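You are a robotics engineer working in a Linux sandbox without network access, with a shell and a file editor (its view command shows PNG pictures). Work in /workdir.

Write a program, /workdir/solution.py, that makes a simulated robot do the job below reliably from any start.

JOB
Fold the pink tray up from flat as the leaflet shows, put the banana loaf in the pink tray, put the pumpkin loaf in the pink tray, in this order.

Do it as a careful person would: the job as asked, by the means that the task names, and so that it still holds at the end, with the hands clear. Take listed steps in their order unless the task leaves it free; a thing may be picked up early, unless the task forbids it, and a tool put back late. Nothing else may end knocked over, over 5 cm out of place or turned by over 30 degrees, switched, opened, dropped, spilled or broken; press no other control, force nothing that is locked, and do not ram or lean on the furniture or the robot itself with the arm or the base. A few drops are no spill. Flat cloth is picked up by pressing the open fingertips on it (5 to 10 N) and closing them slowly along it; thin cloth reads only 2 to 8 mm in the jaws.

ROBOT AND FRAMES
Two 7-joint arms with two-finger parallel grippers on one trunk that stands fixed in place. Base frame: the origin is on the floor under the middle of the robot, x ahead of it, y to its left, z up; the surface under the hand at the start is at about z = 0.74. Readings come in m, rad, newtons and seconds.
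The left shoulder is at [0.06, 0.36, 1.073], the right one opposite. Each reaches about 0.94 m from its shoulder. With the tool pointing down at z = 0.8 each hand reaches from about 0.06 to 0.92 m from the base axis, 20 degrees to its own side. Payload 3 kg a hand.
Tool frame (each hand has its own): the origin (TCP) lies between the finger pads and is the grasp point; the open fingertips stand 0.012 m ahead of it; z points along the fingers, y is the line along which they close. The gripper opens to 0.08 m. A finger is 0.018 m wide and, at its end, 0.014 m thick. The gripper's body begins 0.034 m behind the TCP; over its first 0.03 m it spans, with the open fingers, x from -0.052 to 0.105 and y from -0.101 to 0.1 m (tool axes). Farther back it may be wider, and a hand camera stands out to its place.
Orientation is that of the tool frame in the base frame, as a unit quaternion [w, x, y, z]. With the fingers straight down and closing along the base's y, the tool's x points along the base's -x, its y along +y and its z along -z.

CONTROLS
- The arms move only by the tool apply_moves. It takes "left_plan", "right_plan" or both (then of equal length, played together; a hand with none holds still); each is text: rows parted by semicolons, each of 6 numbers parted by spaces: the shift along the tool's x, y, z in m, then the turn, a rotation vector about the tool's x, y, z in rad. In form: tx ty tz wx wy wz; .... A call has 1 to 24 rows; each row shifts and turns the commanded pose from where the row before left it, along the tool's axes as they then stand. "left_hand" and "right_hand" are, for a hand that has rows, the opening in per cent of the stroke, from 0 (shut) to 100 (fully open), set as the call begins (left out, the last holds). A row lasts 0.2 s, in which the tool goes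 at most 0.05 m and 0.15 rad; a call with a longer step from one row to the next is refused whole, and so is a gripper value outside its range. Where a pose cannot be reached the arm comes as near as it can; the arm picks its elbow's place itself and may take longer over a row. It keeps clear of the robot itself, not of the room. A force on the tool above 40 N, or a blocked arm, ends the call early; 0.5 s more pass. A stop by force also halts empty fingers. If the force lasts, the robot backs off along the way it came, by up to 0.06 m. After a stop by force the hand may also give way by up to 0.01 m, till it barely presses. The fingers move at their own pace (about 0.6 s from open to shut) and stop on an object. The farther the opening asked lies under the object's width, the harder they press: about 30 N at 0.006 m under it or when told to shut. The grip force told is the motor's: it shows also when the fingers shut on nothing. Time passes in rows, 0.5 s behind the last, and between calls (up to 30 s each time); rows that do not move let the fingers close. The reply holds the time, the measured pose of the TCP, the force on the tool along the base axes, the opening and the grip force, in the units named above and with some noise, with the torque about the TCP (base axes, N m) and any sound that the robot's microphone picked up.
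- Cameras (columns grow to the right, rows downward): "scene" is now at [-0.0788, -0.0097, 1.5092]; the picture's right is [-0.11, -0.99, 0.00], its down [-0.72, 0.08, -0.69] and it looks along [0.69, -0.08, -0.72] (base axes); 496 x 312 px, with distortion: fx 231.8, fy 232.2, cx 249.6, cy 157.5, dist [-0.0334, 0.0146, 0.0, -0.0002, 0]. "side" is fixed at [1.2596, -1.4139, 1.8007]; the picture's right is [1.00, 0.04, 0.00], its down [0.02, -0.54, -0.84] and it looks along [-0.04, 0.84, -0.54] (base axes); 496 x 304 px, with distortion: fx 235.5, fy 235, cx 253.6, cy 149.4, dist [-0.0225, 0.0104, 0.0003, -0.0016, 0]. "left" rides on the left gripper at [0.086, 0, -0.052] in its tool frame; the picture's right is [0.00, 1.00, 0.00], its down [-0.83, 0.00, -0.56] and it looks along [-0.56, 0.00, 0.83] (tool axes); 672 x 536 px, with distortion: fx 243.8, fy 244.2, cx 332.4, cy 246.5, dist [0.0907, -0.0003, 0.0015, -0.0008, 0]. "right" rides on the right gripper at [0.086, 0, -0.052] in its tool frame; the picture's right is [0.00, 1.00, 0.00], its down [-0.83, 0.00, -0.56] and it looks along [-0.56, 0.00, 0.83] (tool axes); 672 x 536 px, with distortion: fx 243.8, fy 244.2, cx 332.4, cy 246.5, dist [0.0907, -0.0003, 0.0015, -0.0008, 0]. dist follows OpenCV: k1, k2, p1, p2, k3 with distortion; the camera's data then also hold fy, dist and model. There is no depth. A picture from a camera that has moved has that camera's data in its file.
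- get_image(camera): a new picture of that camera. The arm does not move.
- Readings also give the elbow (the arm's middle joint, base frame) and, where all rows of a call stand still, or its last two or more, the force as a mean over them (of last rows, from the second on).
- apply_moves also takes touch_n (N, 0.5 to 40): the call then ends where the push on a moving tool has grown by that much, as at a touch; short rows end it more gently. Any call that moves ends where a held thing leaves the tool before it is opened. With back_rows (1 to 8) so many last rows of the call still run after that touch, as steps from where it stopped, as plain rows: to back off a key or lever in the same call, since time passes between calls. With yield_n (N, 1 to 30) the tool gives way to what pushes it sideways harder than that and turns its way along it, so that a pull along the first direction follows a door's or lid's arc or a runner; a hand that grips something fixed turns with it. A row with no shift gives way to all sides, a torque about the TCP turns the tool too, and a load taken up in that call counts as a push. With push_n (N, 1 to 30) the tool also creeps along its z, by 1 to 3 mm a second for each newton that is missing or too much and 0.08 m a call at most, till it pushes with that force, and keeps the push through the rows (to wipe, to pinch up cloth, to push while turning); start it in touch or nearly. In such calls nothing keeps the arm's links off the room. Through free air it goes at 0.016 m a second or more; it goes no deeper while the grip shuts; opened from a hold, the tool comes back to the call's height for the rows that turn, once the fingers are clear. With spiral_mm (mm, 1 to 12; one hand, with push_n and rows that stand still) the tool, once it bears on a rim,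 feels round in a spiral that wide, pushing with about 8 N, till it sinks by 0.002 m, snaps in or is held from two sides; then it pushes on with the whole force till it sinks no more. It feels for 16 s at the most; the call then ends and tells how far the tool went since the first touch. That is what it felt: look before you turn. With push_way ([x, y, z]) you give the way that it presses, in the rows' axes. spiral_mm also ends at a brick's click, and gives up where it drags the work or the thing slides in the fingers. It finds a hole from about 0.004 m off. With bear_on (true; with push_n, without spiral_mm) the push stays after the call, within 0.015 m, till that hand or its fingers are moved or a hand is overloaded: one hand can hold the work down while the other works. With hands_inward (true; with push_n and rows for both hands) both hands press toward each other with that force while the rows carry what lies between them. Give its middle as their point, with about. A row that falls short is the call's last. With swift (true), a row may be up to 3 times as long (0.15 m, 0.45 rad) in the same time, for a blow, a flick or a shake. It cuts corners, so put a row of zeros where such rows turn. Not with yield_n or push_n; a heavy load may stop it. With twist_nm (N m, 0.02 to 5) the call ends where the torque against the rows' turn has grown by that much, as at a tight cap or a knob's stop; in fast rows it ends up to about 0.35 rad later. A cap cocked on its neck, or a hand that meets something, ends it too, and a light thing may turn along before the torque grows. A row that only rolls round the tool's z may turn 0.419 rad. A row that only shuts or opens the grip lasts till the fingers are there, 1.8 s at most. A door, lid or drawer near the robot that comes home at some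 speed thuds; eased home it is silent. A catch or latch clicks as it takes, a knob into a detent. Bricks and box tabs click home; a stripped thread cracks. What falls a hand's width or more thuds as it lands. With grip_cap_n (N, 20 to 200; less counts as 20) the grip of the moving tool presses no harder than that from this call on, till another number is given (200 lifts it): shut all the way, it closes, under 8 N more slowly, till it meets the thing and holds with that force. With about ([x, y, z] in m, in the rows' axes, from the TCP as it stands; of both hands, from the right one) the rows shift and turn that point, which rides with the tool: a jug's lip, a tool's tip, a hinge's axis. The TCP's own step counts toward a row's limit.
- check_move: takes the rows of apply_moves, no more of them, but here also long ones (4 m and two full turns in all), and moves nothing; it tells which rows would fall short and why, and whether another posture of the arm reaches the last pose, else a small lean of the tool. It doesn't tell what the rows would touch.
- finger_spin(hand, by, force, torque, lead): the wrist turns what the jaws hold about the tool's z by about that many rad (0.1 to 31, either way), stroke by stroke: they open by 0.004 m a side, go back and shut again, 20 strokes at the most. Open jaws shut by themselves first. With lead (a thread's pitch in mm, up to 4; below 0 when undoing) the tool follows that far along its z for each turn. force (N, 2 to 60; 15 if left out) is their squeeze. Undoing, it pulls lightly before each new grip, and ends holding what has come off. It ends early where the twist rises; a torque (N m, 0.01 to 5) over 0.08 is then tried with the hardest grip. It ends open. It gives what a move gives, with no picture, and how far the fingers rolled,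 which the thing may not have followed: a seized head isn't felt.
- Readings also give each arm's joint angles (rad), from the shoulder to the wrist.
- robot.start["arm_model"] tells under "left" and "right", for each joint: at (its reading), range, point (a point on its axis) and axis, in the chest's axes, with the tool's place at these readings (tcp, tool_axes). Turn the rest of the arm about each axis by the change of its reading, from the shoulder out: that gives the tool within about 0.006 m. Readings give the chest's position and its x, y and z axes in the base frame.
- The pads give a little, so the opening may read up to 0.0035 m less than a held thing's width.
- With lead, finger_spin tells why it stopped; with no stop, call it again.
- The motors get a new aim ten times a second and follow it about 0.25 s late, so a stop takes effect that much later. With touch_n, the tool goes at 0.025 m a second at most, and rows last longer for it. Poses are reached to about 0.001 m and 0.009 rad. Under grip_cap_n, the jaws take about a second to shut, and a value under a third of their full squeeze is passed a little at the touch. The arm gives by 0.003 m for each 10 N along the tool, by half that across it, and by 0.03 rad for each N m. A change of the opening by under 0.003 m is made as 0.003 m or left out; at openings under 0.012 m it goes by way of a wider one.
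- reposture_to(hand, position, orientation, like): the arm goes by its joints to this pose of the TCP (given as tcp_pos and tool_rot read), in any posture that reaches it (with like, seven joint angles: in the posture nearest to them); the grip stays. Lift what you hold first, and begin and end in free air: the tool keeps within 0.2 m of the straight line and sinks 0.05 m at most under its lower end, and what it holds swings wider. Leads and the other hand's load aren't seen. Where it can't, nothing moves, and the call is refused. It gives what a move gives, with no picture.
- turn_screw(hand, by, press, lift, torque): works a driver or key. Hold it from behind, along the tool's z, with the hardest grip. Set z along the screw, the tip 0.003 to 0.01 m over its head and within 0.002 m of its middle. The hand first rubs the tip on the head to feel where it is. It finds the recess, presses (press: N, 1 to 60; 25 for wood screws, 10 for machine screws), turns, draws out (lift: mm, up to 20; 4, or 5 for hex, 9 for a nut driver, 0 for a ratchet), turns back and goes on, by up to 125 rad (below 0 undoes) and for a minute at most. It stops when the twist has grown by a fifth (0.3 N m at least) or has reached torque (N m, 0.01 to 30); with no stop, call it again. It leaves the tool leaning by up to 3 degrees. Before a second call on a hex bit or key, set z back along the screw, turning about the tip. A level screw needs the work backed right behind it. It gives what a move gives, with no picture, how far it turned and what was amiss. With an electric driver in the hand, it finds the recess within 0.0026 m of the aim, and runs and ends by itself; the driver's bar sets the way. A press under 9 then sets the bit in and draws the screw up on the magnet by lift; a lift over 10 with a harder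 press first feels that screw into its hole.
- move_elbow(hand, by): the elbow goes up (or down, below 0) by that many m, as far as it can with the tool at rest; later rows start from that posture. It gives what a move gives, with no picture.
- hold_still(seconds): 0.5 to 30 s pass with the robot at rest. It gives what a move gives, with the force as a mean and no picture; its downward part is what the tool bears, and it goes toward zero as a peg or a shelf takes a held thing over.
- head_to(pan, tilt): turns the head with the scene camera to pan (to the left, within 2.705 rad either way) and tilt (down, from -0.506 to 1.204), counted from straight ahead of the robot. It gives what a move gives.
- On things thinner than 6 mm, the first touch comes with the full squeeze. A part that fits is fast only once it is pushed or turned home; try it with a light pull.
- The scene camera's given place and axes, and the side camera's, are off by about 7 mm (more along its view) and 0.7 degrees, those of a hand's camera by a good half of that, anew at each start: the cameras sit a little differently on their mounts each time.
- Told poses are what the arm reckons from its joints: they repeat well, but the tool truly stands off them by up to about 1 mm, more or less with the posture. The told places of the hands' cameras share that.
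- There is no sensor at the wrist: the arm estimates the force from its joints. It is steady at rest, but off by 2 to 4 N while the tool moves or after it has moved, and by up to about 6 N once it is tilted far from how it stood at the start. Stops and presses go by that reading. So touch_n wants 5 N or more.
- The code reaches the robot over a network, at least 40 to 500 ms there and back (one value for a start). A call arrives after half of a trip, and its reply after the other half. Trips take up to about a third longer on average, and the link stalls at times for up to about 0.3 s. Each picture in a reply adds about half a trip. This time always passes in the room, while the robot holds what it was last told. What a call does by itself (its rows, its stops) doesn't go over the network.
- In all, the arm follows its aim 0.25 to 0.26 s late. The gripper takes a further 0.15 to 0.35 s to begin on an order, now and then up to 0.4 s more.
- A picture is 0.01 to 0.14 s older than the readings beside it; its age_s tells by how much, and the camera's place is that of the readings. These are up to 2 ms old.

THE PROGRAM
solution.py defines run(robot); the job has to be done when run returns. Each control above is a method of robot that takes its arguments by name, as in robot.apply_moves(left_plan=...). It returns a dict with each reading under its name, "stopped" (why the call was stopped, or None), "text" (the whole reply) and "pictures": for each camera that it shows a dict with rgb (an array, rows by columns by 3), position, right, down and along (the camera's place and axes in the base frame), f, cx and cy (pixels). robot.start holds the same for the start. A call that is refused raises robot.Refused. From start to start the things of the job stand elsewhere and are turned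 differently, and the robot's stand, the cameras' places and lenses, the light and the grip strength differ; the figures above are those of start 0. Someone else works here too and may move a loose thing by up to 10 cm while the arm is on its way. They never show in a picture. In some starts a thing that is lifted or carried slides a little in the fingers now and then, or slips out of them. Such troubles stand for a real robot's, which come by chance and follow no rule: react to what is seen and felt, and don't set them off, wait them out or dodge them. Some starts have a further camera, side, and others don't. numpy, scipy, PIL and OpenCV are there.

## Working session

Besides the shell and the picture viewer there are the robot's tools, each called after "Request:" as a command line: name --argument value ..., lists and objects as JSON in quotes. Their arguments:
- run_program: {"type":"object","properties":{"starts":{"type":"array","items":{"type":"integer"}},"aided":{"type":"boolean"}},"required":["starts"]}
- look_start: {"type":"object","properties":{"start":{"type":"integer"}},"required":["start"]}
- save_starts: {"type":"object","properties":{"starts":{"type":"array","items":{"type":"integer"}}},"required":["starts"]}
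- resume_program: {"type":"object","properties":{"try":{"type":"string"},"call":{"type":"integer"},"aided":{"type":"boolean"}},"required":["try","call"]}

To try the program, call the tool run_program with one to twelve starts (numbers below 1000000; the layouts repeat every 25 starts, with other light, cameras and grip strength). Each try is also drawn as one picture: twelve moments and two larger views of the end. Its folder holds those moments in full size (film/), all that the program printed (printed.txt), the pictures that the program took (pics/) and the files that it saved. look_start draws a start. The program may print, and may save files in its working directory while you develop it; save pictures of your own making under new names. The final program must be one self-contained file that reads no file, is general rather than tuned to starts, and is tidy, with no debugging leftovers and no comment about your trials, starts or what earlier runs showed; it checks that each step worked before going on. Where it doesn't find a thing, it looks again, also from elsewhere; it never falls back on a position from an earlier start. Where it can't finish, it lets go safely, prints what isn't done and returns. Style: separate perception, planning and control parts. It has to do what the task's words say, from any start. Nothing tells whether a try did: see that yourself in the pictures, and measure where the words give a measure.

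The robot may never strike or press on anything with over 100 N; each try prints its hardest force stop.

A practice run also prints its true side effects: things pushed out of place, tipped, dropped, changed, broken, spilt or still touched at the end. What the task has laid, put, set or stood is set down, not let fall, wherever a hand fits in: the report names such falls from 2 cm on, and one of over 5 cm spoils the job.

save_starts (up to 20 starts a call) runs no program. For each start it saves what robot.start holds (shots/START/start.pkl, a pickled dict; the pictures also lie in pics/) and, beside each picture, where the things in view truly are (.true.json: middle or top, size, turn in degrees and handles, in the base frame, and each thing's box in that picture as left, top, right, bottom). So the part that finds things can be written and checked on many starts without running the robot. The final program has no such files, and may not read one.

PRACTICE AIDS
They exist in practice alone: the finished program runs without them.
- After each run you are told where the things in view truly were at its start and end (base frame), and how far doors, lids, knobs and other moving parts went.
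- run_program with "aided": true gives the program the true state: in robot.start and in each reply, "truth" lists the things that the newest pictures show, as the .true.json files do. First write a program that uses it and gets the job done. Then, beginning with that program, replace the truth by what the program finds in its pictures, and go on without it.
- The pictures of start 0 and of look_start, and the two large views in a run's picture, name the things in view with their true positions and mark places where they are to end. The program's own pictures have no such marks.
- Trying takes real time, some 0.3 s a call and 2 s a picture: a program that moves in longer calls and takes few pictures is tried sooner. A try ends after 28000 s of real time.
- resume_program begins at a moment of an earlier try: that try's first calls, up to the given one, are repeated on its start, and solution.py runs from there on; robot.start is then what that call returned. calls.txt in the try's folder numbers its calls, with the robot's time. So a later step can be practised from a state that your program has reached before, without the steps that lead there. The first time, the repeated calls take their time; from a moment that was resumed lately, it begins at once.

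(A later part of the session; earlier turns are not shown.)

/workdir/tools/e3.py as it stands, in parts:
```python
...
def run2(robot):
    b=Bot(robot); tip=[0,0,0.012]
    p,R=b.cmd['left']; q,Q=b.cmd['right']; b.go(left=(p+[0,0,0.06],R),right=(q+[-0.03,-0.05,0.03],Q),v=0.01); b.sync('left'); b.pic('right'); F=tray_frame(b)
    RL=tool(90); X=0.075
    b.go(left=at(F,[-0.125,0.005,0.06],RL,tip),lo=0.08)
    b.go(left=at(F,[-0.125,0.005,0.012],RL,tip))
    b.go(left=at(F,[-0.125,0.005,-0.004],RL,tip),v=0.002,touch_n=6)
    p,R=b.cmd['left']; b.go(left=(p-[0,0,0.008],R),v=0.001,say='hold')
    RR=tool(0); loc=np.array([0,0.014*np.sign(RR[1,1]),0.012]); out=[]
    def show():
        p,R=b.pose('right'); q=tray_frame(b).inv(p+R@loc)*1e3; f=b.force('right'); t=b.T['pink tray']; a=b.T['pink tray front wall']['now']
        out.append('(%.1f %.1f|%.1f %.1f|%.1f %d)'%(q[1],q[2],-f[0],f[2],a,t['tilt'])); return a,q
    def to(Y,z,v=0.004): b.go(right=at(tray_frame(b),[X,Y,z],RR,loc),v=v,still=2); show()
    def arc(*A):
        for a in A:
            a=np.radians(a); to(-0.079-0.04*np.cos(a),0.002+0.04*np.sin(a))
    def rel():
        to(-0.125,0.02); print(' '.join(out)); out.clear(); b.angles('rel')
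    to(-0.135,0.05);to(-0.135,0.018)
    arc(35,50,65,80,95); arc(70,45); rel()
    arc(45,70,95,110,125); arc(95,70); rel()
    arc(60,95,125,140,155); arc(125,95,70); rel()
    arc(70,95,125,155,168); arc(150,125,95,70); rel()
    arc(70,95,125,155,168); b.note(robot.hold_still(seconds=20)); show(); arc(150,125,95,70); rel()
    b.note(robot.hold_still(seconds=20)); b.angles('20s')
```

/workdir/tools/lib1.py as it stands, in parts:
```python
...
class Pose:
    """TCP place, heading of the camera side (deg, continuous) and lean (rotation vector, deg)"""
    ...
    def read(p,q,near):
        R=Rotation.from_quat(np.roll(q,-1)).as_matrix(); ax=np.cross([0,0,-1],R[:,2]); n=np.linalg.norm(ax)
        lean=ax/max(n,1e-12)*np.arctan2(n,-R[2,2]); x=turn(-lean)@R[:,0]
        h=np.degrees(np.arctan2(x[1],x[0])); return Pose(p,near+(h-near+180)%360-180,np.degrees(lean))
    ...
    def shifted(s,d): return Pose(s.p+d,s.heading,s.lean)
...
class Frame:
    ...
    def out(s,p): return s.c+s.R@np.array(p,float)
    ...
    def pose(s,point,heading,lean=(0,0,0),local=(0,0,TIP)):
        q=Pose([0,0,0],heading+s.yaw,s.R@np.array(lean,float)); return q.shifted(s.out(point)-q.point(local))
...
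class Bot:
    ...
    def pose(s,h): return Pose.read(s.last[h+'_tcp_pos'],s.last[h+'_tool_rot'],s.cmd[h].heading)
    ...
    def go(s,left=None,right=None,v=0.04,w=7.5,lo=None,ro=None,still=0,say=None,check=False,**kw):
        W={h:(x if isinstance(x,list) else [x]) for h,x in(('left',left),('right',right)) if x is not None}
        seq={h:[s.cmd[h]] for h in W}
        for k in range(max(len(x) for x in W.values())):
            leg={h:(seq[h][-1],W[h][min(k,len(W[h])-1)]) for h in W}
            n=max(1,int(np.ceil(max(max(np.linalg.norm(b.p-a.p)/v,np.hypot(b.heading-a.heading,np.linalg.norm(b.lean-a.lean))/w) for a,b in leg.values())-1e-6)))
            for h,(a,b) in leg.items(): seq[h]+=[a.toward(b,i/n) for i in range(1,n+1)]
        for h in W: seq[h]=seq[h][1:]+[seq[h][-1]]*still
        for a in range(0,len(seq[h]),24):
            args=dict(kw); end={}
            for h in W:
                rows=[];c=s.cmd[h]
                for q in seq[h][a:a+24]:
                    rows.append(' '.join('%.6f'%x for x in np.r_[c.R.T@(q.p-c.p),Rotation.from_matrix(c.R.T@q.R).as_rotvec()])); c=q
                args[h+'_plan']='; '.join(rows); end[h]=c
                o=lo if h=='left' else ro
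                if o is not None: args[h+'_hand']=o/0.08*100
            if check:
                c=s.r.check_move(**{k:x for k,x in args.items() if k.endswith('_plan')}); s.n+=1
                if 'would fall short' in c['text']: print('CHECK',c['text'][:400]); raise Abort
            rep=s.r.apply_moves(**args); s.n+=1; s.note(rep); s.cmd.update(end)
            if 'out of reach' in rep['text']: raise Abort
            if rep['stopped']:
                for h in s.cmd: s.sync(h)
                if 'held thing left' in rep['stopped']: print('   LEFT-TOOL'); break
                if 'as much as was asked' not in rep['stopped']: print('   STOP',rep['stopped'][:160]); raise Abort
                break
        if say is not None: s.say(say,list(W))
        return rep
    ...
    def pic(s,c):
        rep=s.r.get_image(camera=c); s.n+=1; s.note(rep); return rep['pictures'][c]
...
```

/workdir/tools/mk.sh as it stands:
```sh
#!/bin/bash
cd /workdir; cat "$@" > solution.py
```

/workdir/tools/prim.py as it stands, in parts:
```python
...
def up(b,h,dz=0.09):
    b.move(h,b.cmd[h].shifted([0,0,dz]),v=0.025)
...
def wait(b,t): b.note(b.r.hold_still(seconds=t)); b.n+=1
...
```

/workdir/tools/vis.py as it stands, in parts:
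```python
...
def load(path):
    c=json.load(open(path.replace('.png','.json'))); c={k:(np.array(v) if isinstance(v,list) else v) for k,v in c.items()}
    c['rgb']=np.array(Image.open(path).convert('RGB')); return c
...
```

Request:
resume_program --try "030_start0" --call 302 --aided true

```text
start 0: the program ran to its end; ended at 463 s after 31 calls; force stops 0; side effects: banana loaf was let fall 2 cm into its place; picture: runs/032_start0/film.png
truly, at the start (base frame, m): pink tray middle [0.682, 0.131, 0.741], turned -91.0 degrees; banana loaf middle [0.662, -0.221, 0.771], turned 102.0 degrees; pink tray inside top [0.686, 0.131, 0.743], turned -91.0 degrees; pumpkin loaf middle [0.572, -0.239, 0.771], turned 102.0 degrees; loaf board middle [0.617, -0.23, 0.744], turned 102.0 degrees; pink tray left front ear middle [0.58, 0.248, 0.741], turned to 0.0 degrees (shut 90.0, open 0.0); pink tray left outer wall middle [0.684, 0.241, 0.741], turned to 0.0 degrees (shut 90.0, open 0.0); pink tray left wall top middle [0.684, 0.271, 0.741], turned to 0.0 degrees (shut 90.0, open 0.0); pink tray left inner wall middle [0.685, 0.3, 0.741], turned to 0.0 degrees (shut 90.0, open 0.0); pink tray front wall middle [0.577, 0.132, 0.741], turned to 0.0 degrees (shut 90.0, open 0.0); pink tray left back ear middle [0.788, 0.245, 0.741], turned to 0.0 degrees (shut 90.0, open 0.0); pink tray right front ear middle [0.577, 0.017, 0.741], turned to 0.0 degrees (shut 90.0, open 0.0); pink tray back wall middle [0.788, 0.129, 0.741], turned to -0.0 degrees (shut 90.0, open 0.0); pink tray right inner wall middle [0.68, -0.038, 0.741], turned to 0.0 degrees (shut 90.0, open 0.0); pink tray right outer wall middle [0.681, 0.021, 0.741], turned to 0.0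 degrees (shut 90.0, open 0.0); pink tray right wall top middle [0.681, -0.009, 0.741], turned to 0.0 degrees (shut 90.0, open 0.0)
truly, at the end (base frame, m): pink tray middle [0.577, 0.189, 0.741], turned 0.0 degrees; banana loaf middle [0.662, -0.222, 0.771], turned 102.0 degrees; pink tray inside top [0.577, 0.193, 0.743], turned 0.0 degrees; pumpkin loaf middle [0.573, -0.239, 0.771], turned 102.0 degrees; loaf board middle [0.617, -0.23, 0.744], turned 102.0 degrees; pink tray back wall middle [0.577, 0.268, 0.768], turned to 89.3 degrees (shut 90.0, open 0.0); pink tray right back ear middle [0.657, 0.232, 0.767], turned to 89.6 degrees (shut 90.0, open 0.0); pink tray right wall top middle [0.657, 0.188, 0.795], turned to 89.3 degrees (shut 90.0, open 0.0); pink tray right inner wall middle [0.653, 0.188, 0.768], turned to 89.9 degrees (shut 90.0, open 0.0); pink tray right outer wall middle [0.66, 0.188, 0.768], turned to 89.5 degrees (shut 90.0, open 0.0); pink tray left wall top middle [0.496, 0.189, 0.795], turned to 89.0 degrees (shut 90.0, open 0.0); pink tray left inner wall middle [0.5, 0.189, 0.769], turned to 90.3 degrees (shut 90.0, open 0.0); pink tray left outer wall middle [0.493, 0.189, 0.768], turned to 89.5 degrees (shut 90.0, open 0.0); pink tray front wall middle [0.576, 0.11, 0.768], turned to 89.3 degrees (shut 90.0, open 0.0)
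truly, parts that move: pink tray left front ear turns from 90 (shut) to 0 (open) degrees: 0 at the start, 0 to 0 on the way, 0 at the end; pink tray left outer wall turns from 90 (shut) to 0 (open) degrees: 0 at the start, 0 to 89.5 on the way, 89.5 at the end; pink tray left wall top turns from 90 (shut) to 0 (open) degrees: 0 at the start, 0 to 89 on the way, 89 at the end; pink tray left inner wall turns from 90 (shut) to 0 (open) degrees: 0 at the start, 0 to 90.3 on the way, 90.3 at the end; pink tray front wall turns from 90 (shut) to 0 (open) degrees: 0 at the start, 0 to 89.3 on the way, 89.3 at the end; pink tray left back ear turns from 90 (shut) to 0 (open) degrees: 0 at the start, 0 to 0 on the way, 0 at the end; pink tray right front ear turns from 90 (shut) to 0 (open) degrees: 0 at the start, 0 to 0 on the way, 0 at the end; pink tray back wall turns from 90 (shut) to 0 (open) degrees: -0 at the start, -0 to 89.3 on the way, 89.3 at the end
   NOTE 0 taken
banana loaf 0.06 0.06 0.0
banana loaf 0.057 0.057 0.1
banana loaf 0.054 0.054 0.4
   LEFT-TOOL
banana loaf 0.051 0.0447 9.9
#7 lift t=429.0 r p=[ 0.6619 -0.2221  0.8121] err=[-0.4 -0.5  0.2] F=[-0.4 -1.6 -1.3] op=0.0506/0 
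[-0.64, -1.64, -2.18]
{'name': 'banana loaf', 'centre': [0.661, -0.222, 0.771], 'size': [0.112, 0.054, 0.046], 'yaw': 102.0, 'tilt': 0, 'foot_top_z': [0.748, 0.794]}
pumpkin loaf 0.06 0.0602 0.1
pumpkin loaf 0.057 0.0572 0.2
pumpkin loaf 0.054 0.0542 0.2
   LEFT-TOOL
pumpkin loaf 0.051 0.0505 1.5
   LEFT-TOOL
pumpkin loaf 0.048 0.0428 13.7
#19 lift t=445.7 r p=[ 0.5718 -0.2392  0.818 ] err=[0.  0.  0.1] F=[-0.5 -0.8 -3.4] op=0.0486/3 
[-0.54, -0.96, -3.31]
{'name': 'pumpkin loaf', 'centre': [0.572, -0.239, 0.799], 'size': [0.112, 0.054, 0.046], 'yaw': 102.0, 'tilt': 1, 'foot_top_z': [0.774, 0.823]}
0.056 0.8083 [-0.89, -1.31, -0.14]
0.055 0.8073 [-1.04, -1.42, -0.88]
0.054 0.8063 [-1.12, -1.82, -0.89]
0.053 0.8058 [-1.41, -2.04, 0.07]
0.052 0.8044 [-1.68, -2.15, 1.35]
0.051 0.8031 [-1.0, -2.12, 1.55]
```

```bash
cd /workdir && cat > tools/e7.py <<'E'
def g(b,tag): print('  ',tag,'t=%.1f'%b.last['time_s'],b.last['right_opening'],b.last['right_finger_force'],b.last['stopped'] and b.last['stopped'][:45])
def main(robot):
    b=Bot(robot)
    for h,n in(('left',180),('right',180)): b.cmd[h]=Pose.read(b.last[h+'_tcp_pos'],b.last[h+'_tool_rot'],n)
    b.go(right=Pose([0.6,-0.2,0.9],282)); b.pic('right')
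    t=b.T['banana loaf']; L=Frame(t['centre'][0],t['centre'][1],t['yaw'])
    b.go(right=[L.pose([0,0,0.1],180),L.pose([0,0,0.030],180)],ro=0.07,v=0.025)
    for o,still in((0.052,0),(0.050,0),(0.048,0),(0.048,6),(0.046,0)):
        b.go(right=b.cmd['right'],ro=o,still=still); g(b,'ask %.3f still %d'%(o,still))
        for i in range(3): wait(b,0.5); g(b,'   wait')
        b.go(right=b.cmd['right'],still=2); g(b,'   rows')
        b.go(right=b.cmd['right'],ro=0.064,still=2)
    up(b,'right',0.07); b.pic('right')
E
tools/mk.sh tools/lib1.py tools/prim.py tools/e7.py
```

```text
(no output)
```

Request:
run_program --starts '[0]' --aided true

```text
start 0: the program ran to its end; ended at 44 s after 35 calls; force stops 0; side effects: none; picture: runs/033_start0/film.png
truly, at the start (base frame, m): pink tray middle [0.682, 0.131, 0.741], turned -91.0 degrees; banana loaf middle [0.662, -0.221, 0.771], turned 102.0 degrees; pink tray inside top [0.686, 0.131, 0.743], turned -91.0 degrees; pumpkin loaf middle [0.572, -0.239, 0.771], turned 102.0 degrees; loaf board middle [0.617, -0.23, 0.744], turned 102.0 degrees; pink tray left front ear middle [0.58, 0.248, 0.741], turned to 0.0 degrees (shut 90.0, open 0.0); pink tray left outer wall middle [0.684, 0.241, 0.741], turned to 0.0 degrees (shut 90.0, open 0.0); pink tray left wall top middle [0.684, 0.271, 0.741], turned to 0.0 degrees (shut 90.0, open 0.0); pink tray left inner wall middle [0.685, 0.3, 0.741], turned to 0.0 degrees (shut 90.0, open 0.0); pink tray front wall middle [0.577, 0.132, 0.741], turned to 0.0 degrees (shut 90.0, open 0.0); pink tray left back ear middle [0.788, 0.245, 0.741], turned to 0.0 degrees (shut 90.0, open 0.0); pink tray right front ear middle [0.577, 0.017, 0.741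], turned to 0.0 degrees (shut 90.0, open 0.0); pink tray back wall middle [0.788, 0.129, 0.741], turned to -0.0 degrees (shut 90.0, open 0.0); pink tray right inner wall middle [0.68, -0.038, 0.741], turned to 0.0 degrees (shut 90.0, open 0.0); pink tray right outer wall middle [0.681, 0.021, 0.741], turned to 0.0 degrees (shut 90.0, open 0.0); pink tray right wall top middle [0.681, -0.009, 0.741], turned to 0.0 degrees (shut 90.0, open 0.0)
truly, at the end (base frame, m): pink tray middle [0.682, 0.131, 0.741], turned -91.0 degrees; banana loaf middle [0.661, -0.22, 0.771], turned 102.0 degrees; pink tray inside top [0.686, 0.131, 0.743], turned -91.0 degrees; pumpkin loaf middle [0.572, -0.239, 0.771], turned 102.0 degrees; loaf board middle [0.617, -0.23, 0.744], turned 102.0 degrees; pink tray right inner wall middle [0.68, -0.038, 0.741], turned to 0.0 degrees (shut 90.0, open 0.0); pink tray right wall top middle [0.681, -0.009, 0.741], turned to 0.0 degrees (shut 90.0, open 0.0); pink tray right outer wall middle [0.681, 0.021, 0.741], turned to 0.0 degrees (shut 90.0, open 0.0); pink tray right front ear middle [0.577, 0.017, 0.741], turned to 0.0 degrees (shut 90.0, open 0.0); pink tray right back ear middle [0.785, 0.014, 0.741], turned to 0.0 degrees (shut 90.0, open 0.0); pink tray left front ear middle [0.58, 0.248, 0.741], turned to 0.0 degrees (shut 90.0, open 0.0); pink tray left outer wall middle [0.684, 0.241, 0.741], turned to 0.0 degrees (shut 90.0, open 0.0); pink tray left wall top middle [0.684, 0.271, 0.741], turned to 0.0 degrees (shut 90.0, open 0.0); pink tray left inner wall middle [0.685, 0.3, 0.741], turned to 0.0 degrees (shut 90.0, open 0.0); pink tray front wall middle [0.577, 0.132, 0.741], turned to 0.0 degrees (shut 90.0, open 0.0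); pink tray left back ear middle [0.788, 0.245, 0.741], turned to 0.0 degrees (shut 90.0, open 0.0)
truly, parts that move: pink tray left front ear turns from 90 (shut) to 0 (open) degrees: 0 at the start, 0 to 0 on the way, 0 at the end; pink tray left outer wall turns from 90 (shut) to 0 (open) degrees: 0 at the start, 0 to 0 on the way, 0 at the end; pink tray left wall top turns from 90 (shut) to 0 (open) degrees: 0 at the start, 0 to 0 on the way, 0 at the end; pink tray left inner wall turns from 90 (shut) to 0 (open) degrees: 0 at the start, 0 to 0 on the way, 0 at the end; pink tray front wall turns from 90 (shut) to 0 (open) degrees: 0 at the start, 0 to 0 on the way, 0 at the end; pink tray left back ear turns from 90 (shut) to 0 (open) degrees: 0 at the start, 0 to 0 on the way, 0 at the end; pink tray right front ear turns from 90 (shut) to 0 (open) degrees: 0 at the start, 0 to 0 on the way, 0 at the end; pink tray back wall turns from 90 (shut) to 0 (open) degrees: -0 at the start, -0 to -0 on the way, -0 at the end
   ask 0.052 still 0 t=6.7 0.0522 1.3 None
      wait t=7.8 0.0522 0.5 None
      wait t=8.9 0.0522 1.1 None
      wait t=9.9 0.0522 0.9 None
      rows t=11.1 0.0522 1.0 None
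   LEFT-TOOL
   ask 0.050 still 0 t=13.7 0.0452 2.7 stopped in row 1 (right hand): the held thing
      wait t=14.8 0.05 0.9 None
      wait t=15.9 0.0507 0.9 None
      wait t=17.0 0.0496 2.2 None
      rows t=18.2 0.0496 2.3 None
   ask 0.048 still 0 t=20.9 0.0485 2.9 None
      wait t=22.0 0.0485 2.8 None
      wait t=23.1 0.0485 2.5 None
      wait t=24.1 0.0485 3.0 None
      rows t=25.3 0.0485 3.0 None
   ask 0.048 still 6 t=29.3 0.0485 3.4 None
      wait t=30.4 0.0485 2.1 None
      wait t=31.5 0.0485 2.9 None
      wait t=32.5 0.0485 2.8 None
      rows t=33.7 0.0485 3.1 None
   ask 0.046 still 0 t=36.5 0.047 4.2 None
      wait t=37.6 0.047 4.3 None
      wait t=38.6 0.047 4.7 None
      wait t=39.7 0.047 4.6 None
      rows t=40.9 0.047 4.6 None
```

```bash
cd /workdir && cat > tools/e7.py <<'E'
def g(b): return '%.2f:%.1f/%.0f%s'%(b.last['time_s']-b.t0,b.last['right_opening']*1e3,b.last['right_finger_force'],'S' if b.last['stopped'] else '')
def main(robot):
    b=Bot(robot)
    for h,n in(('left',180),('right',180)): b.cmd[h]=Pose.read(b.last[h+'_tcp_pos'],b.last[h+'_tool_rot'],n)
    b.go(right=Pose([0.6,-0.2,0.9],282)); b.pic('right')
    t=b.T['banana loaf']; L=Frame(t['centre'][0],t['centre'][1],t['yaw'])
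    b.go(right=[L.pose([0,0,0.1],180),L.pose([0,0,0.030],180)],ro=0.07,v=0.025)
    for o in (0.048,0.047,0.046,0.049,0.050):
        b.t0=b.last['time_s']; b.go(right=b.cmd['right'].shifted([0,0,0.0005]),ro=o); s=[g(b)]
        for i in range(8):
            r=robot.get_image(camera='scene'); b.last=r; s.append(g(b))
        b.go(right=b.cmd['right'].shifted([0,0,-0.0005])); s.append(g(b))
        print(o,' '.join(s))
        b.go(right=b.cmd['right'],ro=0.07,still=2)
    up(b,'right',0.07)
    t=b.T['pumpkin loaf']; L=Frame(t['centre'][0],t['centre'][1],t['yaw'])
    b.go(right=[L.pose([0,0,0.1],180),L.pose([0,0,0.030],180)],ro=0.07,v=0.025)
    b.go(right=b.cmd['right'],ro=0.036,still=4); print(g(b)); b.go(right=b.cmd['right'],ro=0.07,still=2); up(b,'right',0.07); b.pic('right')
E
tools/mk.sh tools/lib1.py tools/prim.py tools/e7.py
```

```text
(no output)
```

Request:
run_program --starts '[0]' --aided true

```text
start 0: the program crashed; ended at 7 s after 5 calls; force stops 0; side effects: bs banana is still touched; picture: runs/034_start0/film.png
truly, at the start (base frame, m): pink tray middle [0.682, 0.131, 0.741], turned -91.0 degrees; banana loaf middle [0.662, -0.221, 0.771], turned 102.0 degrees; pink tray inside top [0.686, 0.131, 0.743], turned -91.0 degrees; pumpkin loaf middle [0.572, -0.239, 0.771], turned 102.0 degrees; loaf board middle [0.617, -0.23, 0.744], turned 102.0 degrees; pink tray left front ear middle [0.58, 0.248, 0.741], turned to 0.0 degrees (shut 90.0, open 0.0); pink tray left outer wall middle [0.684, 0.241, 0.741], turned to 0.0 degrees (shut 90.0, open 0.0); pink tray left wall top middle [0.684, 0.271, 0.741], turned to 0.0 degrees (shut 90.0, open 0.0); pink tray left inner wall middle [0.685, 0.3, 0.741], turned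 to 0.0 degrees (shut 90.0, open 0.0); pink tray front wall middle [0.577, 0.132, 0.741], turned to 0.0 degrees (shut 90.0, open 0.0); pink tray left back ear middle [0.788, 0.245, 0.741], turned to 0.0 degrees (shut 90.0, open 0.0); pink tray right front ear middle [0.577, 0.017, 0.741], turned to 0.0 degrees (shut 90.0, open 0.0); pink tray back wall middle [0.788, 0.129, 0.741], turned to -0.0 degrees (shut 90.0, open 0.0); pink tray right inner wall middle [0.68, -0.038, 0.741], turned to 0.0 degrees (shut 90.0, open 0.0); pink tray right outer wall middle [0.681, 0.021, 0.741], turned to 0.0 degrees (shut 90.0, open 0.0); pink tray right wall top middle [0.681, -0.009, 0.741], turned to 0.0 degrees (shut 90.0, open 0.0)
truly, at the end (base frame, m): pink tray middle [0.682, 0.131, 0.741], turned -91.0 degrees; banana loaf middle [0.662, -0.22, 0.771], turned 102.0 degrees; pink tray inside top [0.686, 0.131, 0.743], turned -91.0 degrees; pumpkin loaf middle [0.572, -0.239, 0.771], turned 102.0 degrees; loaf board middle [0.617, -0.23, 0.744], turned 102.0 degrees; pink tray right inner wall middle [0.68, -0.038, 0.741], turned to 0.0 degrees (shut 90.0, open 0.0); pink tray right wall top middle [0.681, -0.009, 0.741], turned to 0.0 degrees (shut 90.0, open 0.0); pink tray right outer wall middle [0.681, 0.021, 0.741], turned to 0.0 degrees (shut 90.0, open 0.0); pink tray right front ear middle [0.577, 0.017, 0.741], turned to 0.0 degrees (shut 90.0, open 0.0); pink tray right back ear middle [0.785, 0.014, 0.741], turned to 0.0 degrees (shut 90.0, open 0.0); pink tray left front ear middle [0.58, 0.248, 0.741], turned to 0.0 degrees (shut 90.0, open 0.0); pink tray left outer wall middle [0.684, 0.241, 0.741], turned to 0.0 degrees (shut 90.0, open 0.0); pink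 tray left wall top middle [0.684, 0.271, 0.741], turned to 0.0 degrees (shut 90.0, open 0.0); pink tray left inner wall middle [0.685, 0.3, 0.741], turned to 0.0 degrees (shut 90.0, open 0.0); pink tray front wall middle [0.577, 0.132, 0.741], turned to 0.0 degrees (shut 90.0, open 0.0); pink tray left back ear middle [0.788, 0.245, 0.741], turned to 0.0 degrees (shut 90.0, open 0.0)
truly, parts that move: pink tray left front ear turns from 90 (shut) to 0 (open) degrees: 0 at the start, 0 to 0 on the way, 0 at the end; pink tray left outer wall turns from 90 (shut) to 0 (open) degrees: 0 at the start, 0 to 0 on the way, 0 at the end; pink tray left wall top turns from 90 (shut) to 0 (open) degrees: 0 at the start, 0 to 0 on the way, 0 at the end; pink tray left inner wall turns from 90 (shut) to 0 (open) degrees: 0 at the start, 0 to 0 on the way, 0 at the end; pink tray front wall turns from 90 (shut) to 0 (open) degrees: 0 at the start, 0 to 0 on the way, 0 at the end; pink tray left back ear turns from 90 (shut) to 0 (open) degrees: 0 at the start, 0 to 0 on the way, 0 at the end; pink tray right front ear turns from 90 (shut) to 0 (open) degrees: 0 at the start, 0 to 0 on the way, 0 at the end; pink tray back wall turns from 90 (shut) to 0 (open) degrees: -0 at the start, -0 to -0 on the way, -0 at the end
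Traceback (most recent call last):
  File "solution.py", line 106, in run
    try: main(robot)
         ~~~~^^^^^^^
  File "solution.py", line 216, in main
    r=robot.get_image(camera='scene'); b.last=r; s.append(g(b))
                                                          ~^^^
  File "solution.py", line 206, in g
    def g(b): return '%.2f:%.1f/%.0f%s'%(b.last['time_s']-b.t0,b.last['right_opening']*1e3,b.last['right_finger_force'],'S' if b.last['stopped'] else '')
                                         ~~~~~~^^^^^^^^^^
KeyError: 'time_s'
```

```bash
cd /workdir && python3 - <<'E'
s=open('tools/e7.py').read()
a=s.index("    for o in (0.048"); e=s.index("    up(b,'right',0.07)\n    t=b.T['pumpkin")
s=s[:a]+'''    Q=b.cmd['right']
    for o in (0.048,0.0465,0.050):
        s=[]
        for n in (1,2,3,4,6):
            b.t0=b.last['time_s']; b.go(right=[Q.shifted([0,0,0.0004*(i%2*2-1)]) for i in range(n)],ro=o); s.append(g(b))
            wait(b,0.5); s.append('(%.1f)'%(b.last['right_opening']*1e3))
            b.go(right=Q,ro=0.066,still=2)
        print(o,' '.join(s))
'''+s[e:]
open('tools/e7.py','w').write(s)
E
tools/mk.sh tools/lib1.py tools/prim.py tools/e7.py
```

```text
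(no output)
```

Request:
run_program --starts '[0]' --aided true

```text
start 0: the program ran to its end; ended at 74 s after 54 calls; force stops 0; side effects: bs pumpkin broken; picture: runs/035_start0/film.png
truly, at the start (base frame, m): pink tray middle [0.682, 0.131, 0.741], turned -91.0 degrees; banana loaf middle [0.662, -0.221, 0.771], turned 102.0 degrees; pink tray inside top [0.686, 0.131, 0.743], turned -91.0 degrees; pumpkin loaf middle [0.572, -0.239, 0.771], turned 102.0 degrees; loaf board middle [0.617, -0.23, 0.744], turned 102.0 degrees; pink tray left front ear middle [0.58, 0.248, 0.741], turned to 0.0 degrees (shut 90.0, open 0.0); pink tray left outer wall middle [0.684, 0.241, 0.741], turned to 0.0 degrees (shut 90.0, open 0.0); pink tray left wall top middle [0.684, 0.271, 0.741], turned to 0.0 degrees (shut 90.0, open 0.0); pink tray left inner wall middle [0.685, 0.3, 0.741], turned to 0.0 degrees (shut 90.0, open 0.0); pink tray front wall middle [0.577, 0.132, 0.741], turned to 0.0 degrees (shut 90.0, open 0.0); pink tray left back ear middle [0.788, 0.245, 0.741], turned to 0.0 degrees (shut 90.0, open 0.0); pink tray right front ear middle [0.577, 0.017, 0.741], turned to 0.0 degrees (shut 90.0, open 0.0); pink tray back wall middle [0.788, 0.129, 0.741], turned to -0.0 degrees (shut 90.0, open 0.0); pink tray right inner wall middle [0.68, -0.038, 0.741], turned to 0.0 degrees (shut 90.0, open 0.0); pink tray right outer wall middle [0.681, 0.021, 0.741], turned to 0.0 degrees (shut 90.0, open 0.0); pink tray right wall top middle [0.681, -0.009, 0.741], turned to 0.0 degrees (shut 90.0, open 0.0)
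truly, at the end (base frame, m): pink tray middle [0.682, 0.131, 0.741], turned -91.0 degrees; banana loaf middle [0.662, -0.221, 0.771], turned 102.0 degrees; pink tray inside top [0.686, 0.131, 0.743], turned -91.0 degrees; pumpkin loaf middle [0.572, -0.24, 0.771], turned 102.0 degrees; loaf board middle [0.617, -0.23, 0.744], turned 102.0 degrees; pink tray right inner wall middle [0.68, -0.038, 0.741], turned to 0.0 degrees (shut 90.0, open 0.0); pink tray right wall top middle [0.681, -0.009, 0.741], turned to 0.0 degrees (shut 90.0, open 0.0); pink tray right front ear middle [0.577, 0.017, 0.741], turned to 0.0 degrees (shut 90.0, open 0.0); pink tray right outer wall middle [0.681, 0.021, 0.741], turned to 0.0 degrees (shut 90.0, open 0.0); pink tray left front ear middle [0.58, 0.248, 0.741], turned to 0.0 degrees (shut 90.0, open 0.0); pink tray left outer wall middle [0.684, 0.241, 0.741], turned to 0.0 degrees (shut 90.0, open 0.0); pink tray left wall top middle [0.684, 0.271, 0.741], turned to 0.0 degrees (shut 90.0, open 0.0); pink tray left inner wall middle [0.685, 0.3, 0.741], turned to 0.0 degrees (shut 90.0, open 0.0); pink tray front wall middle [0.577, 0.132, 0.741], turned to 0.0 degrees (shut 90.0, open 0.0); pink tray right back ear middle [0.785, 0.014, 0.741], turned to 0.0 degrees (shut 90.0, open 0.0); pink tray left back ear middle [0.788, 0.245, 0.741], turned to 0.0 degrees (shut 90.0, open 0.0)
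truly, parts that move: pink tray left front ear turns from 90 (shut) to 0 (open) degrees: 0 at the start, 0 to 0 on the way, 0 at the end; pink tray left outer wall turns from 90 (shut) to 0 (open) degrees: 0 at the start, 0 to 0 on the way, 0 at the end; pink tray left wall top turns from 90 (shut) to 0 (open) degrees: 0 at the start, 0 to 0 on the way, 0 at the end; pink tray left inner wall turns from 90 (shut) to 0 (open) degrees: 0 at the start, 0 to 0 on the way, 0 at the end; pink tray front wall turns from 90 (shut) to 0 (open) degrees: 0 at the start, 0 to 0 on the way, 0 at the end; pink tray left back ear turns from 90 (shut) to 0 (open) degrees: 0 at the start, 0 to 0 on the way, 0 at the end; pink tray right front ear turns from 90 (shut) to 0 (open) degrees: 0 at the start, 0 to 0 on the way, 0 at the end; pink tray back wall turns from 90 (shut) to 0 (open) degrees: -0 at the start, -0 to -0 on the way, -0 at the end
   LEFT-TOOL
   LEFT-TOOL
   LEFT-TOOL
   LEFT-TOOL
0.048 1.20:49.1/4 (49.1) 1.30:47.3/5S (47.3) 1.20:47.2/5S (47.1) 1.30:47.3/5S (47.3) 1.30:42.3/13S (48.6)
   LEFT-TOOL
0.0465 1.20:45.4/5S (45.4) 1.40:47.3/3 (47.3) 1.50:47.2/3 (47.3) 1.80:47.2/3 (47.2) 2.20:47.2/3 (47.2)
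   LEFT-TOOL
0.05 1.00:49.1/2 (49.0) 1.40:50.2/1 (50.2) 1.80:49.0/1 (49.0) 1.20:49.0/2S (49.0) 2.40:48.7/1 (48.7)
10.70:39.0/14
```

```bash
cd /workdir
cat > tools/e7.py <<'E'
def g(b): return '%.1f/%.0f%s'%(b.last['right_opening']*1e3,b.last['right_finger_force'],'S' if b.last['stopped'] else '')
def main(robot):
    b=Bot(robot)
    for h,n in(('left',180),('right',180)): b.cmd[h]=Pose.read(b.last[h+'_tcp_pos'],b.last[h+'_tool_rot'],n)
    b.go(right=Pose([0.6,-0.2,0.9],282)); b.pic('right')
    for name,o,kw in(('banana loaf',0.046,{}),('pumpkin loaf',0.047,{'grip_cap_n':20})):
        t=b.T[name]; L=Frame(t['centre'][0],t['centre'][1],t['yaw']); Q=L.pose([0,0,0.034],180)
        b.go(right=[L.pose([0,0,0.1],180),Q],ro=0.066,v=0.025)
        s=[]
        for i in range(8):
            b.go(right=Q,ro=0.066,still=2); b.go(right=Q,ro=o,**kw); s.append(g(b)); wait(b,0.5); s.append('(%s)'%g(b))
        print(name,' '.join(s)); s=[]
        b.go(right=Q.shifted([0,0,0.015]),v=0.005)
        for i in range(4):
            b.pic('right'); s.append('%.3f/%s %s'%(b.T[name]['centre'][2],b.T[name]['tilt'],g(b))); wait(b,4)
        print(s)
        b.go(right=Q,v=0.005); b.go(right=Q,ro=0.07,still=2); up(b,'right',0.07)
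E
tools/mk.sh tools/lib1.py tools/prim.py tools/e7.py
```

```text
(no output)
```

Request:
run_program --starts '[0]' --aided true

```text
start 0: the program ran to its end; ended at 119 s after 76 calls; force stops 0; side effects: none; picture: runs/036_start0/film.png
truly, at the start (base frame, m): pink tray middle [0.682, 0.131, 0.741], turned -91.0 degrees; banana loaf middle [0.662, -0.221, 0.771], turned 102.0 degrees; pink tray inside top [0.686, 0.131, 0.743], turned -91.0 degrees; pumpkin loaf middle [0.572, -0.239, 0.771], turned 102.0 degrees; loaf board middle [0.617, -0.23, 0.744], turned 102.0 degrees; pink tray left front ear middle [0.58, 0.248, 0.741], turned to 0.0 degrees (shut 90.0, open 0.0); pink tray left outer wall middle [0.684, 0.241, 0.741], turned to 0.0 degrees (shut 90.0, open 0.0); pink tray left wall top middle [0.684, 0.271, 0.741], turned to 0.0 degrees (shut 90.0, open 0.0); pink tray left inner wall middle [0.685, 0.3, 0.741], turned to 0.0 degrees (shut 90.0, open 0.0); pink tray front wall middle [0.577, 0.132, 0.741], turned to 0.0 degrees (shut 90.0, open 0.0); pink tray left back ear middle [0.788, 0.245, 0.741], turned to 0.0 degrees (shut 90.0, open 0.0); pink tray right front ear middle [0.577, 0.017, 0.741], turned to 0.0 degrees (shut 90.0, open 0.0); pink tray back wall middle [0.788, 0.129, 0.741], turned to -0.0 degrees (shut 90.0, open 0.0); pink tray right inner wall middle [0.68, -0.038, 0.741], turned to 0.0 degrees (shut 90.0, open 0.0); pink tray right outer wall middle [0.681, 0.021, 0.741], turned to 0.0 degrees (shut 90.0, open 0.0); pink tray right wall top middle [0.681, -0.009, 0.741], turned to 0.0 degrees (shut 90.0, open 0.0)
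truly, at the end (base frame, m): pink tray middle [0.682, 0.131, 0.741], turned -91.0 degrees; banana loaf middle [0.662, -0.221, 0.771], turned 102.0 degrees; pink tray inside top [0.686, 0.131, 0.743], turned -91.0 degrees; pumpkin loaf middle [0.573, -0.239, 0.771], turned 102.0 degrees; loaf board middle [0.617, -0.23, 0.744], turned 102.0 degrees; pink tray right inner wall middle [0.68, -0.038, 0.741], turned to 0.0 degrees (shut 90.0, open 0.0); pink tray right wall top middle [0.681, -0.009, 0.741], turned to 0.0 degrees (shut 90.0, open 0.0); pink tray right front ear middle [0.577, 0.017, 0.741], turned to 0.0 degrees (shut 90.0, open 0.0); pink tray right outer wall middle [0.681, 0.021, 0.741], turned to 0.0 degrees (shut 90.0, open 0.0); pink tray left front ear middle [0.58, 0.248, 0.741], turned to 0.0 degrees (shut 90.0, open 0.0); pink tray left outer wall middle [0.684, 0.241, 0.741], turned to 0.0 degrees (shut 90.0, open 0.0); pink tray left wall top middle [0.684, 0.271, 0.741], turned to 0.0 degrees (shut 90.0, open 0.0); pink tray left inner wall middle [0.685, 0.3, 0.741], turned to 0.0 degrees (shut 90.0, open 0.0); pink tray front wall middle [0.577, 0.132, 0.741], turned to 0.0 degrees (shut 90.0, open 0.0); pink tray right back ear middle [0.785, 0.014, 0.741], turned to 0.0 degrees (shut 90.0, open 0.0); pink tray left back ear middle [0.788, 0.245, 0.741], turned to 0.0 degrees (shut 90.0, open 0.0)
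truly, parts that move: pink tray left front ear turns from 90 (shut) to 0 (open) degrees: 0 at the start, 0 to 0 on the way, 0 at the end; pink tray left outer wall turns from 90 (shut) to 0 (open) degrees: 0 at the start, 0 to 0 on the way, 0 at the end; pink tray left wall top turns from 90 (shut) to 0 (open) degrees: 0 at the start, 0 to 0 on the way, 0 at the end; pink tray left inner wall turns from 90 (shut) to 0 (open) degrees: 0 at the start, 0 to 0 on the way, 0 at the end; pink tray front wall turns from 90 (shut) to 0 (open) degrees: 0 at the start, 0 to 0 on the way, 0 at the end; pink tray left back ear turns from 90 (shut) to 0 (open) degrees: 0 at the start, 0 to 0 on the way, 0 at the end; pink tray right front ear turns from 90 (shut) to 0 (open) degrees: 0 at the start, 0 to 0 on the way, 0 at the end; pink tray back wall turns from 90 (shut) to 0 (open) degrees: -0 at the start, -0 to -0 on the way, -0 at the end
   LEFT-TOOL
   LEFT-TOOL
   LEFT-TOOL
   LEFT-TOOL
banana loaf 47.5/4 (47.5/4) 45.4/8S (45.4/7) 40.8/13S (46.7/3) 46.5/2 (46.4/3) 44.9/4S (45.0/3) 46.7/2 (46.7/2) 46.5/2 (46.4/2) 45.0/3S (45.1/4)
['0.785/0 45.0/4', '0.785/0 45.0/4', '0.785/0 45.0/3', '0.785/0 45.0/4']
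   LEFT-TOOL
   LEFT-TOOL
   LEFT-TOOL
pumpkin loaf 47.7/4 (47.7/4) 46.4/6S (46.4/6) 47.4/4 (47.4/4) 47.4/4 (47.4/4) 47.6/5 (47.5/4) 47.2/4 (48.2/3) 41.9/14S (46.1/4) 41.9/13S (46.9/3)
['0.771/0 47.2/0', '0.771/0 47.2/0', '0.771/0 47.2/0', '0.771/0 47.2/0']
```

```bash
cd /workdir && sed -i "s/print('   LEFT-TOOL'); break/break/" tools/lib1.py && cat > tools/e7.py <<'E'
def g(b): return '%.1f/%.0f%s'%(b.last['right_opening']*1e3,b.last['right_finger_force'],'S' if b.last['stopped'] else '')
def main(robot):
    b=Bot(robot)
    for h,n in(('left',180),('right',180)): b.cmd[h]=Pose.read(b.last[h+'_tcp_pos'],b.last[h+'_tool_rot'],n)
    b.go(right=Pose([0.6,-0.2,0.9],282)); b.pic('right')
    for name,V in(('banana loaf',((0.08,0.0495,{},0),(0.056,0.0495,{},0),(0.066,0.0495,{'touch_n':30},1),(0.066,0.0495,{},2))),('pumpkin loaf',((0.066,0.0495,{'yield_n':30},0),(0.066,0.0495,{'swift':True},0),(0.066,0.0495,{},1),(0.08,0.044,{},0)))):
        t=b.T[name]; L=Frame(t['centre'][0],t['centre'][1],t['yaw']); Q=L.pose([0,0,0.032],180)
        b.go(right=[L.pose([0,0,0.1],180),Q],ro=0.066,v=0.025)
        for o0,o,kw,mv in V:
            s=[]
            for i in range(10):
                b.go(right=Q,ro=o0,still=1); t0=b.last['time_s']
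                b.go(right=[Q,Q.shifted([0,0,0.0006]),[Q,Q,Q,Q,Q,Q]][mv],ro=o,**kw); s.append(g(b)+'@%.1f'%(b.last['time_s']-t0))
            print(o0,o,kw,mv,' '.join(s))
        b.go(right=Q,ro=0.07,still=2); up(b,'right',0.07)
E
tools/mk.sh tools/lib1.py tools/prim.py tools/e7.py
```

```text
(no output)
```

Request:
run_program --starts '[0]' --aided true

```text
start 0: the program ran to its end; ended at 222 s after 168 calls; force stops 0; side effects: none; picture: runs/037_start0/film.png
truly, at the start (base frame, m): pink tray middle [0.682, 0.131, 0.741], turned -91.0 degrees; banana loaf middle [0.662, -0.221, 0.771], turned 102.0 degrees; pink tray inside top [0.686, 0.131, 0.743], turned -91.0 degrees; pumpkin loaf middle [0.572, -0.239, 0.771], turned 102.0 degrees; loaf board middle [0.617, -0.23, 0.744], turned 102.0 degrees; pink tray left front ear middle [0.58, 0.248, 0.741], turned to 0.0 degrees (shut 90.0, open 0.0); pink tray left outer wall middle [0.684, 0.241, 0.741], turned to 0.0 degrees (shut 90.0, open 0.0); pink tray left wall top middle [0.684, 0.271, 0.741], turned to 0.0 degrees (shut 90.0, open 0.0); pink tray left inner wall middle [0.685, 0.3, 0.741], turned to 0.0 degrees (shut 90.0, open 0.0); pink tray front wall middle [0.577, 0.132, 0.741], turned to 0.0 degrees (shut 90.0, open 0.0); pink tray left back ear middle [0.788, 0.245, 0.741], turned to 0.0 degrees (shut 90.0, open 0.0); pink tray right front ear middle [0.577, 0.017, 0.741], turned to 0.0 degrees (shut 90.0, open 0.0); pink tray back wall middle [0.788, 0.129, 0.741], turned to -0.0 degrees (shut 90.0, open 0.0); pink tray right inner wall middle [0.68, -0.038, 0.741], turned to 0.0 degrees (shut 90.0, open 0.0); pink tray right outer wall middle [0.681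, 0.021, 0.741], turned to 0.0 degrees (shut 90.0, open 0.0); pink tray right wall top middle [0.681, -0.009, 0.741], turned to 0.0 degrees (shut 90.0, open 0.0)
truly, at the end (base frame, m): pink tray middle [0.682, 0.131, 0.741], turned -91.0 degrees; banana loaf middle [0.662, -0.22, 0.771], turned 102.0 degrees; pink tray inside top [0.686, 0.131, 0.743], turned -91.0 degrees; pumpkin loaf middle [0.573, -0.24, 0.771], turned 102.0 degrees; loaf board middle [0.617, -0.23, 0.744], turned 102.0 degrees; pink tray right inner wall middle [0.68, -0.038, 0.741], turned to 0.0 degrees (shut 90.0, open 0.0); pink tray right wall top middle [0.681, -0.009, 0.741], turned to 0.0 degrees (shut 90.0, open 0.0); pink tray right front ear middle [0.577, 0.017, 0.741], turned to 0.0 degrees (shut 90.0, open 0.0); pink tray right outer wall middle [0.681, 0.021, 0.741], turned to 0.0 degrees (shut 90.0, open 0.0); pink tray left front ear middle [0.58, 0.248, 0.741], turned to 0.0 degrees (shut 90.0, open 0.0); pink tray left outer wall middle [0.684, 0.241, 0.741], turned to 0.0 degrees (shut 90.0, open 0.0); pink tray left wall top middle [0.684, 0.271, 0.741], turned to 0.0 degrees (shut 90.0, open 0.0); pink tray left inner wall middle [0.685, 0.3, 0.741], turned to 0.0 degrees (shut 90.0, open 0.0); pink tray front wall middle [0.577, 0.132, 0.741], turned to 0.0 degrees (shut 90.0, open 0.0); pink tray right back ear middle [0.785, 0.014, 0.741], turned to 0.0 degrees (shut 90.0, open 0.0); pink tray left back ear middle [0.788, 0.245, 0.741], turned to 0.0 degrees (shut 90.0, open 0.0)
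truly, parts that move: pink tray left front ear turns from 90 (shut) to 0 (open) degrees: 0 at the start, 0 to 0 on the way, 0 at the end; pink tray left outer wall turns from 90 (shut) to 0 (open) degrees: 0 at the start, 0 to 0 on the way, 0 at the end; pink tray left wall top turns from 90 (shut) to 0 (open) degrees: 0 at the start, 0 to 0 on the way, 0 at the end; pink tray left inner wall turns from 90 (shut) to 0 (open) degrees: 0 at the start, 0 to 0 on the way, 0 at the end; pink tray front wall turns from 90 (shut) to 0 (open) degrees: 0 at the start, 0 to 0 on the way, 0 at the end; pink tray left back ear turns from 90 (shut) to 0 (open) degrees: 0 at the start, 0 to 0 on the way, 0 at the end; pink tray right front ear turns from 90 (shut) to 0 (open) degrees: 0 at the start, 0 to 0 on the way, 0 at the end; pink tray back wall turns from 90 (shut) to 0 (open) degrees: -0 at the start, -0 to -0 on the way, -0 at the end
0.08 0.0495 {} 0 48.4/3S@1.3 49.4/3@1.4 48.5/2S@1.4 48.5/4S@1.3 48.5/3S@1.4 48.6/3S@1.3 49.2/3S@1.5 48.6/3S@1.3 49.0/2S@1.4 48.4/4S@1.2
0.056 0.0495 {} 0 50.0/2@1.0 48.7/3S@1.1 48.4/3S@1.2 50.0/2@1.0 49.8/2@1.2 48.5/3S@1.1 50.0/2@1.2 50.0/3@0.9 49.0/3S@1.3 49.4/3@0.9
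0.066 0.0495 {'touch_n': 30} 1 49.9/2@1.2 48.5/3S@1.2 50.0/2@1.4 49.9/2@1.2 43.8/11S@1.2 48.8/3S@1.2 49.0/3S@1.2 49.0/3S@1.5 48.5/3S@1.1 50.0/2@1.0
0.066 0.0495 {} 2 49.0/2S@1.3 49.0/3S@1.4 49.3/2S@1.5 49.9/2@2.2 48.6/3S@1.4 43.5/11S@1.3 49.9/2@2.0 43.5/10S@1.4 49.8/1@2.2 43.5/11S@1.4
0.066 0.0495 {'yield_n': 30} 0 49.9/2@1.2 43.5/11S@1.3 50.2/2@1.0 49.9/2@1.2 43.5/11S@1.5 50.0/2@1.2 49.9/2@1.0 49.3/3S@1.6 50.0/2@1.0 49.9/0S@1.4
0.066 0.0495 {'swift': True} 0 43.8/11S@1.1 43.8/11S@1.2 50.0/2@1.2 49.1/3S@1.3 49.9/2@1.1 43.7/10S@1.3 49.0/2S@1.3 48.7/3S@1.2 48.7/3S@1.2 48.5/3S@1.2
0.066 0.0495 {} 1 50.2/2@1.2 49.9/3@1.2 48.8/3S@1.3 43.8/11S@1.2 43.8/12S@1.2 43.7/11S@1.2 48.7/3S@1.4 48.5/3S@1.6 50.2/2@1.0 49.9/2@1.2
0.08 0.044 {} 0 45.5/7@1.9 45.6/6@1.2 45.3/7@1.9 46.1/7@1.6 45.2/8@1.7 45.5/7@2.0 45.5/7@1.9 45.5/7@2.0 45.5/7@1.9 46.1/6@1.3
```

```bash
cd /workdir
python3 - <<'E'
import json,cv2,numpy as np
for i in range(13):
    T={}
    import glob
    for f in glob.glob(f'shots/{i}/pics/*.true.json'):
        for x in json.load(open(f))['things']: T[x['name']]=x
    g=lambda n:(T[n]['centre'][:2],T[n]['yaw']) if n in T else None
    print(i,'tray',g('pink tray'),T['pink tray']['size'],'ban',g('banana loaf'),'pum',g('pumpkin loaf'),'board',g('loaf board'),'leaf',g('bake sale leaflet'))
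print(T['bake sale leaflet'],[n for n in T if 'tray' not in n])
E
```

```text
0 tray ([0.682, 0.131], -91.0) [0.166, 0.158, 0.003] ban ([0.662, -0.221], 102.0) pum ([0.572, -0.239], 102.0) board ([0.617, -0.23], 102.0) leaf None
1 tray ([0.711, 0.183], 95.0) [0.166, 0.158, 0.003] ban ([0.809, -0.296], 4.0) pum ([0.803, -0.205], 4.0) board ([0.806, -0.25], 4.0) leaf None
2 tray ([0.734, 0.159], 81.0) [0.166, 0.158, 0.003] ban ([0.656, -0.284], -34.0) pum ([0.707, -0.208], -34.0) board ([0.682, -0.246], -34.0) leaf None
3 tray ([0.717, 0.211], -64.0) [0.166, 0.158, 0.003] ban ([0.736, -0.323], 5.0) pum ([0.728, -0.231], 5.0) board ([0.732, -0.277], 5.0) leaf None
4 tray ([0.703, 0.096], 63.0) [0.166, 0.158, 0.003] ban ([0.672, -0.237], 89.0) pum ([0.58, -0.236], 89.0) board ([0.626, -0.236], 89.0) leaf None
5 tray ([0.742, 0.271], -72.0) [0.166, 0.158, 0.003] ban ([0.779, -0.076], 90.0) pum ([0.687, -0.076], 90.0) board ([0.733, -0.076], 90.0) leaf None
6 tray ([0.703, 0.038], -99.0) [0.166, 0.158, 0.003] ban ([0.645, -0.248], -144.0) pum ([0.7, -0.322], -144.0) board ([0.673, -0.285], -144.0) leaf None
7 tray ([0.687, 0.094], 66.0) [0.166, 0.158, 0.003] ban ([0.712, -0.234], 171.0) pum ([0.697, -0.325], 171.0) board ([0.704, -0.28], 171.0) leaf None
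8 tray ([0.704, 0.226], 128.0) [0.166, 0.158, 0.003] ban ([0.711, -0.059], 171.0) pum ([0.697, -0.15], 171.0) board None leaf None
9 tray ([0.718, 0.069], -86.0) [0.166, 0.158, 0.003] ban ([0.707, -0.33], 111.0) pum ([0.621, -0.363], 111.0) board ([0.664, -0.346], 111.0) leaf None
10 tray ([0.675, 0.023], -48.0) [0.166, 0.158, 0.003] ban ([0.645, -0.369], 80.0) pum ([0.555, -0.353], 80.0) board ([0.6, -0.361], 80.0) leaf ([0.975, 0.11], -80.0)
11 tray ([0.723, 0.046], -83.0) [0.166, 0.158, 0.003] ban ([0.682, -0.377], 44.0) pum ([0.618, -0.311], 44.0) board ([0.65, -0.344], 44.0) leaf None
12 tray ([0.678, 0.049], -104.0) [0.166, 0.158, 0.003] ban ([0.758, -0.364], 107.0) pum ([0.67, -0.39], 107.0) board ([0.714, -0.377], 107.0) leaf NoneTraceback (most recent call last):
  File "<stdin>", line 9, in <module>
KeyError: 'bake sale leaflet'
```

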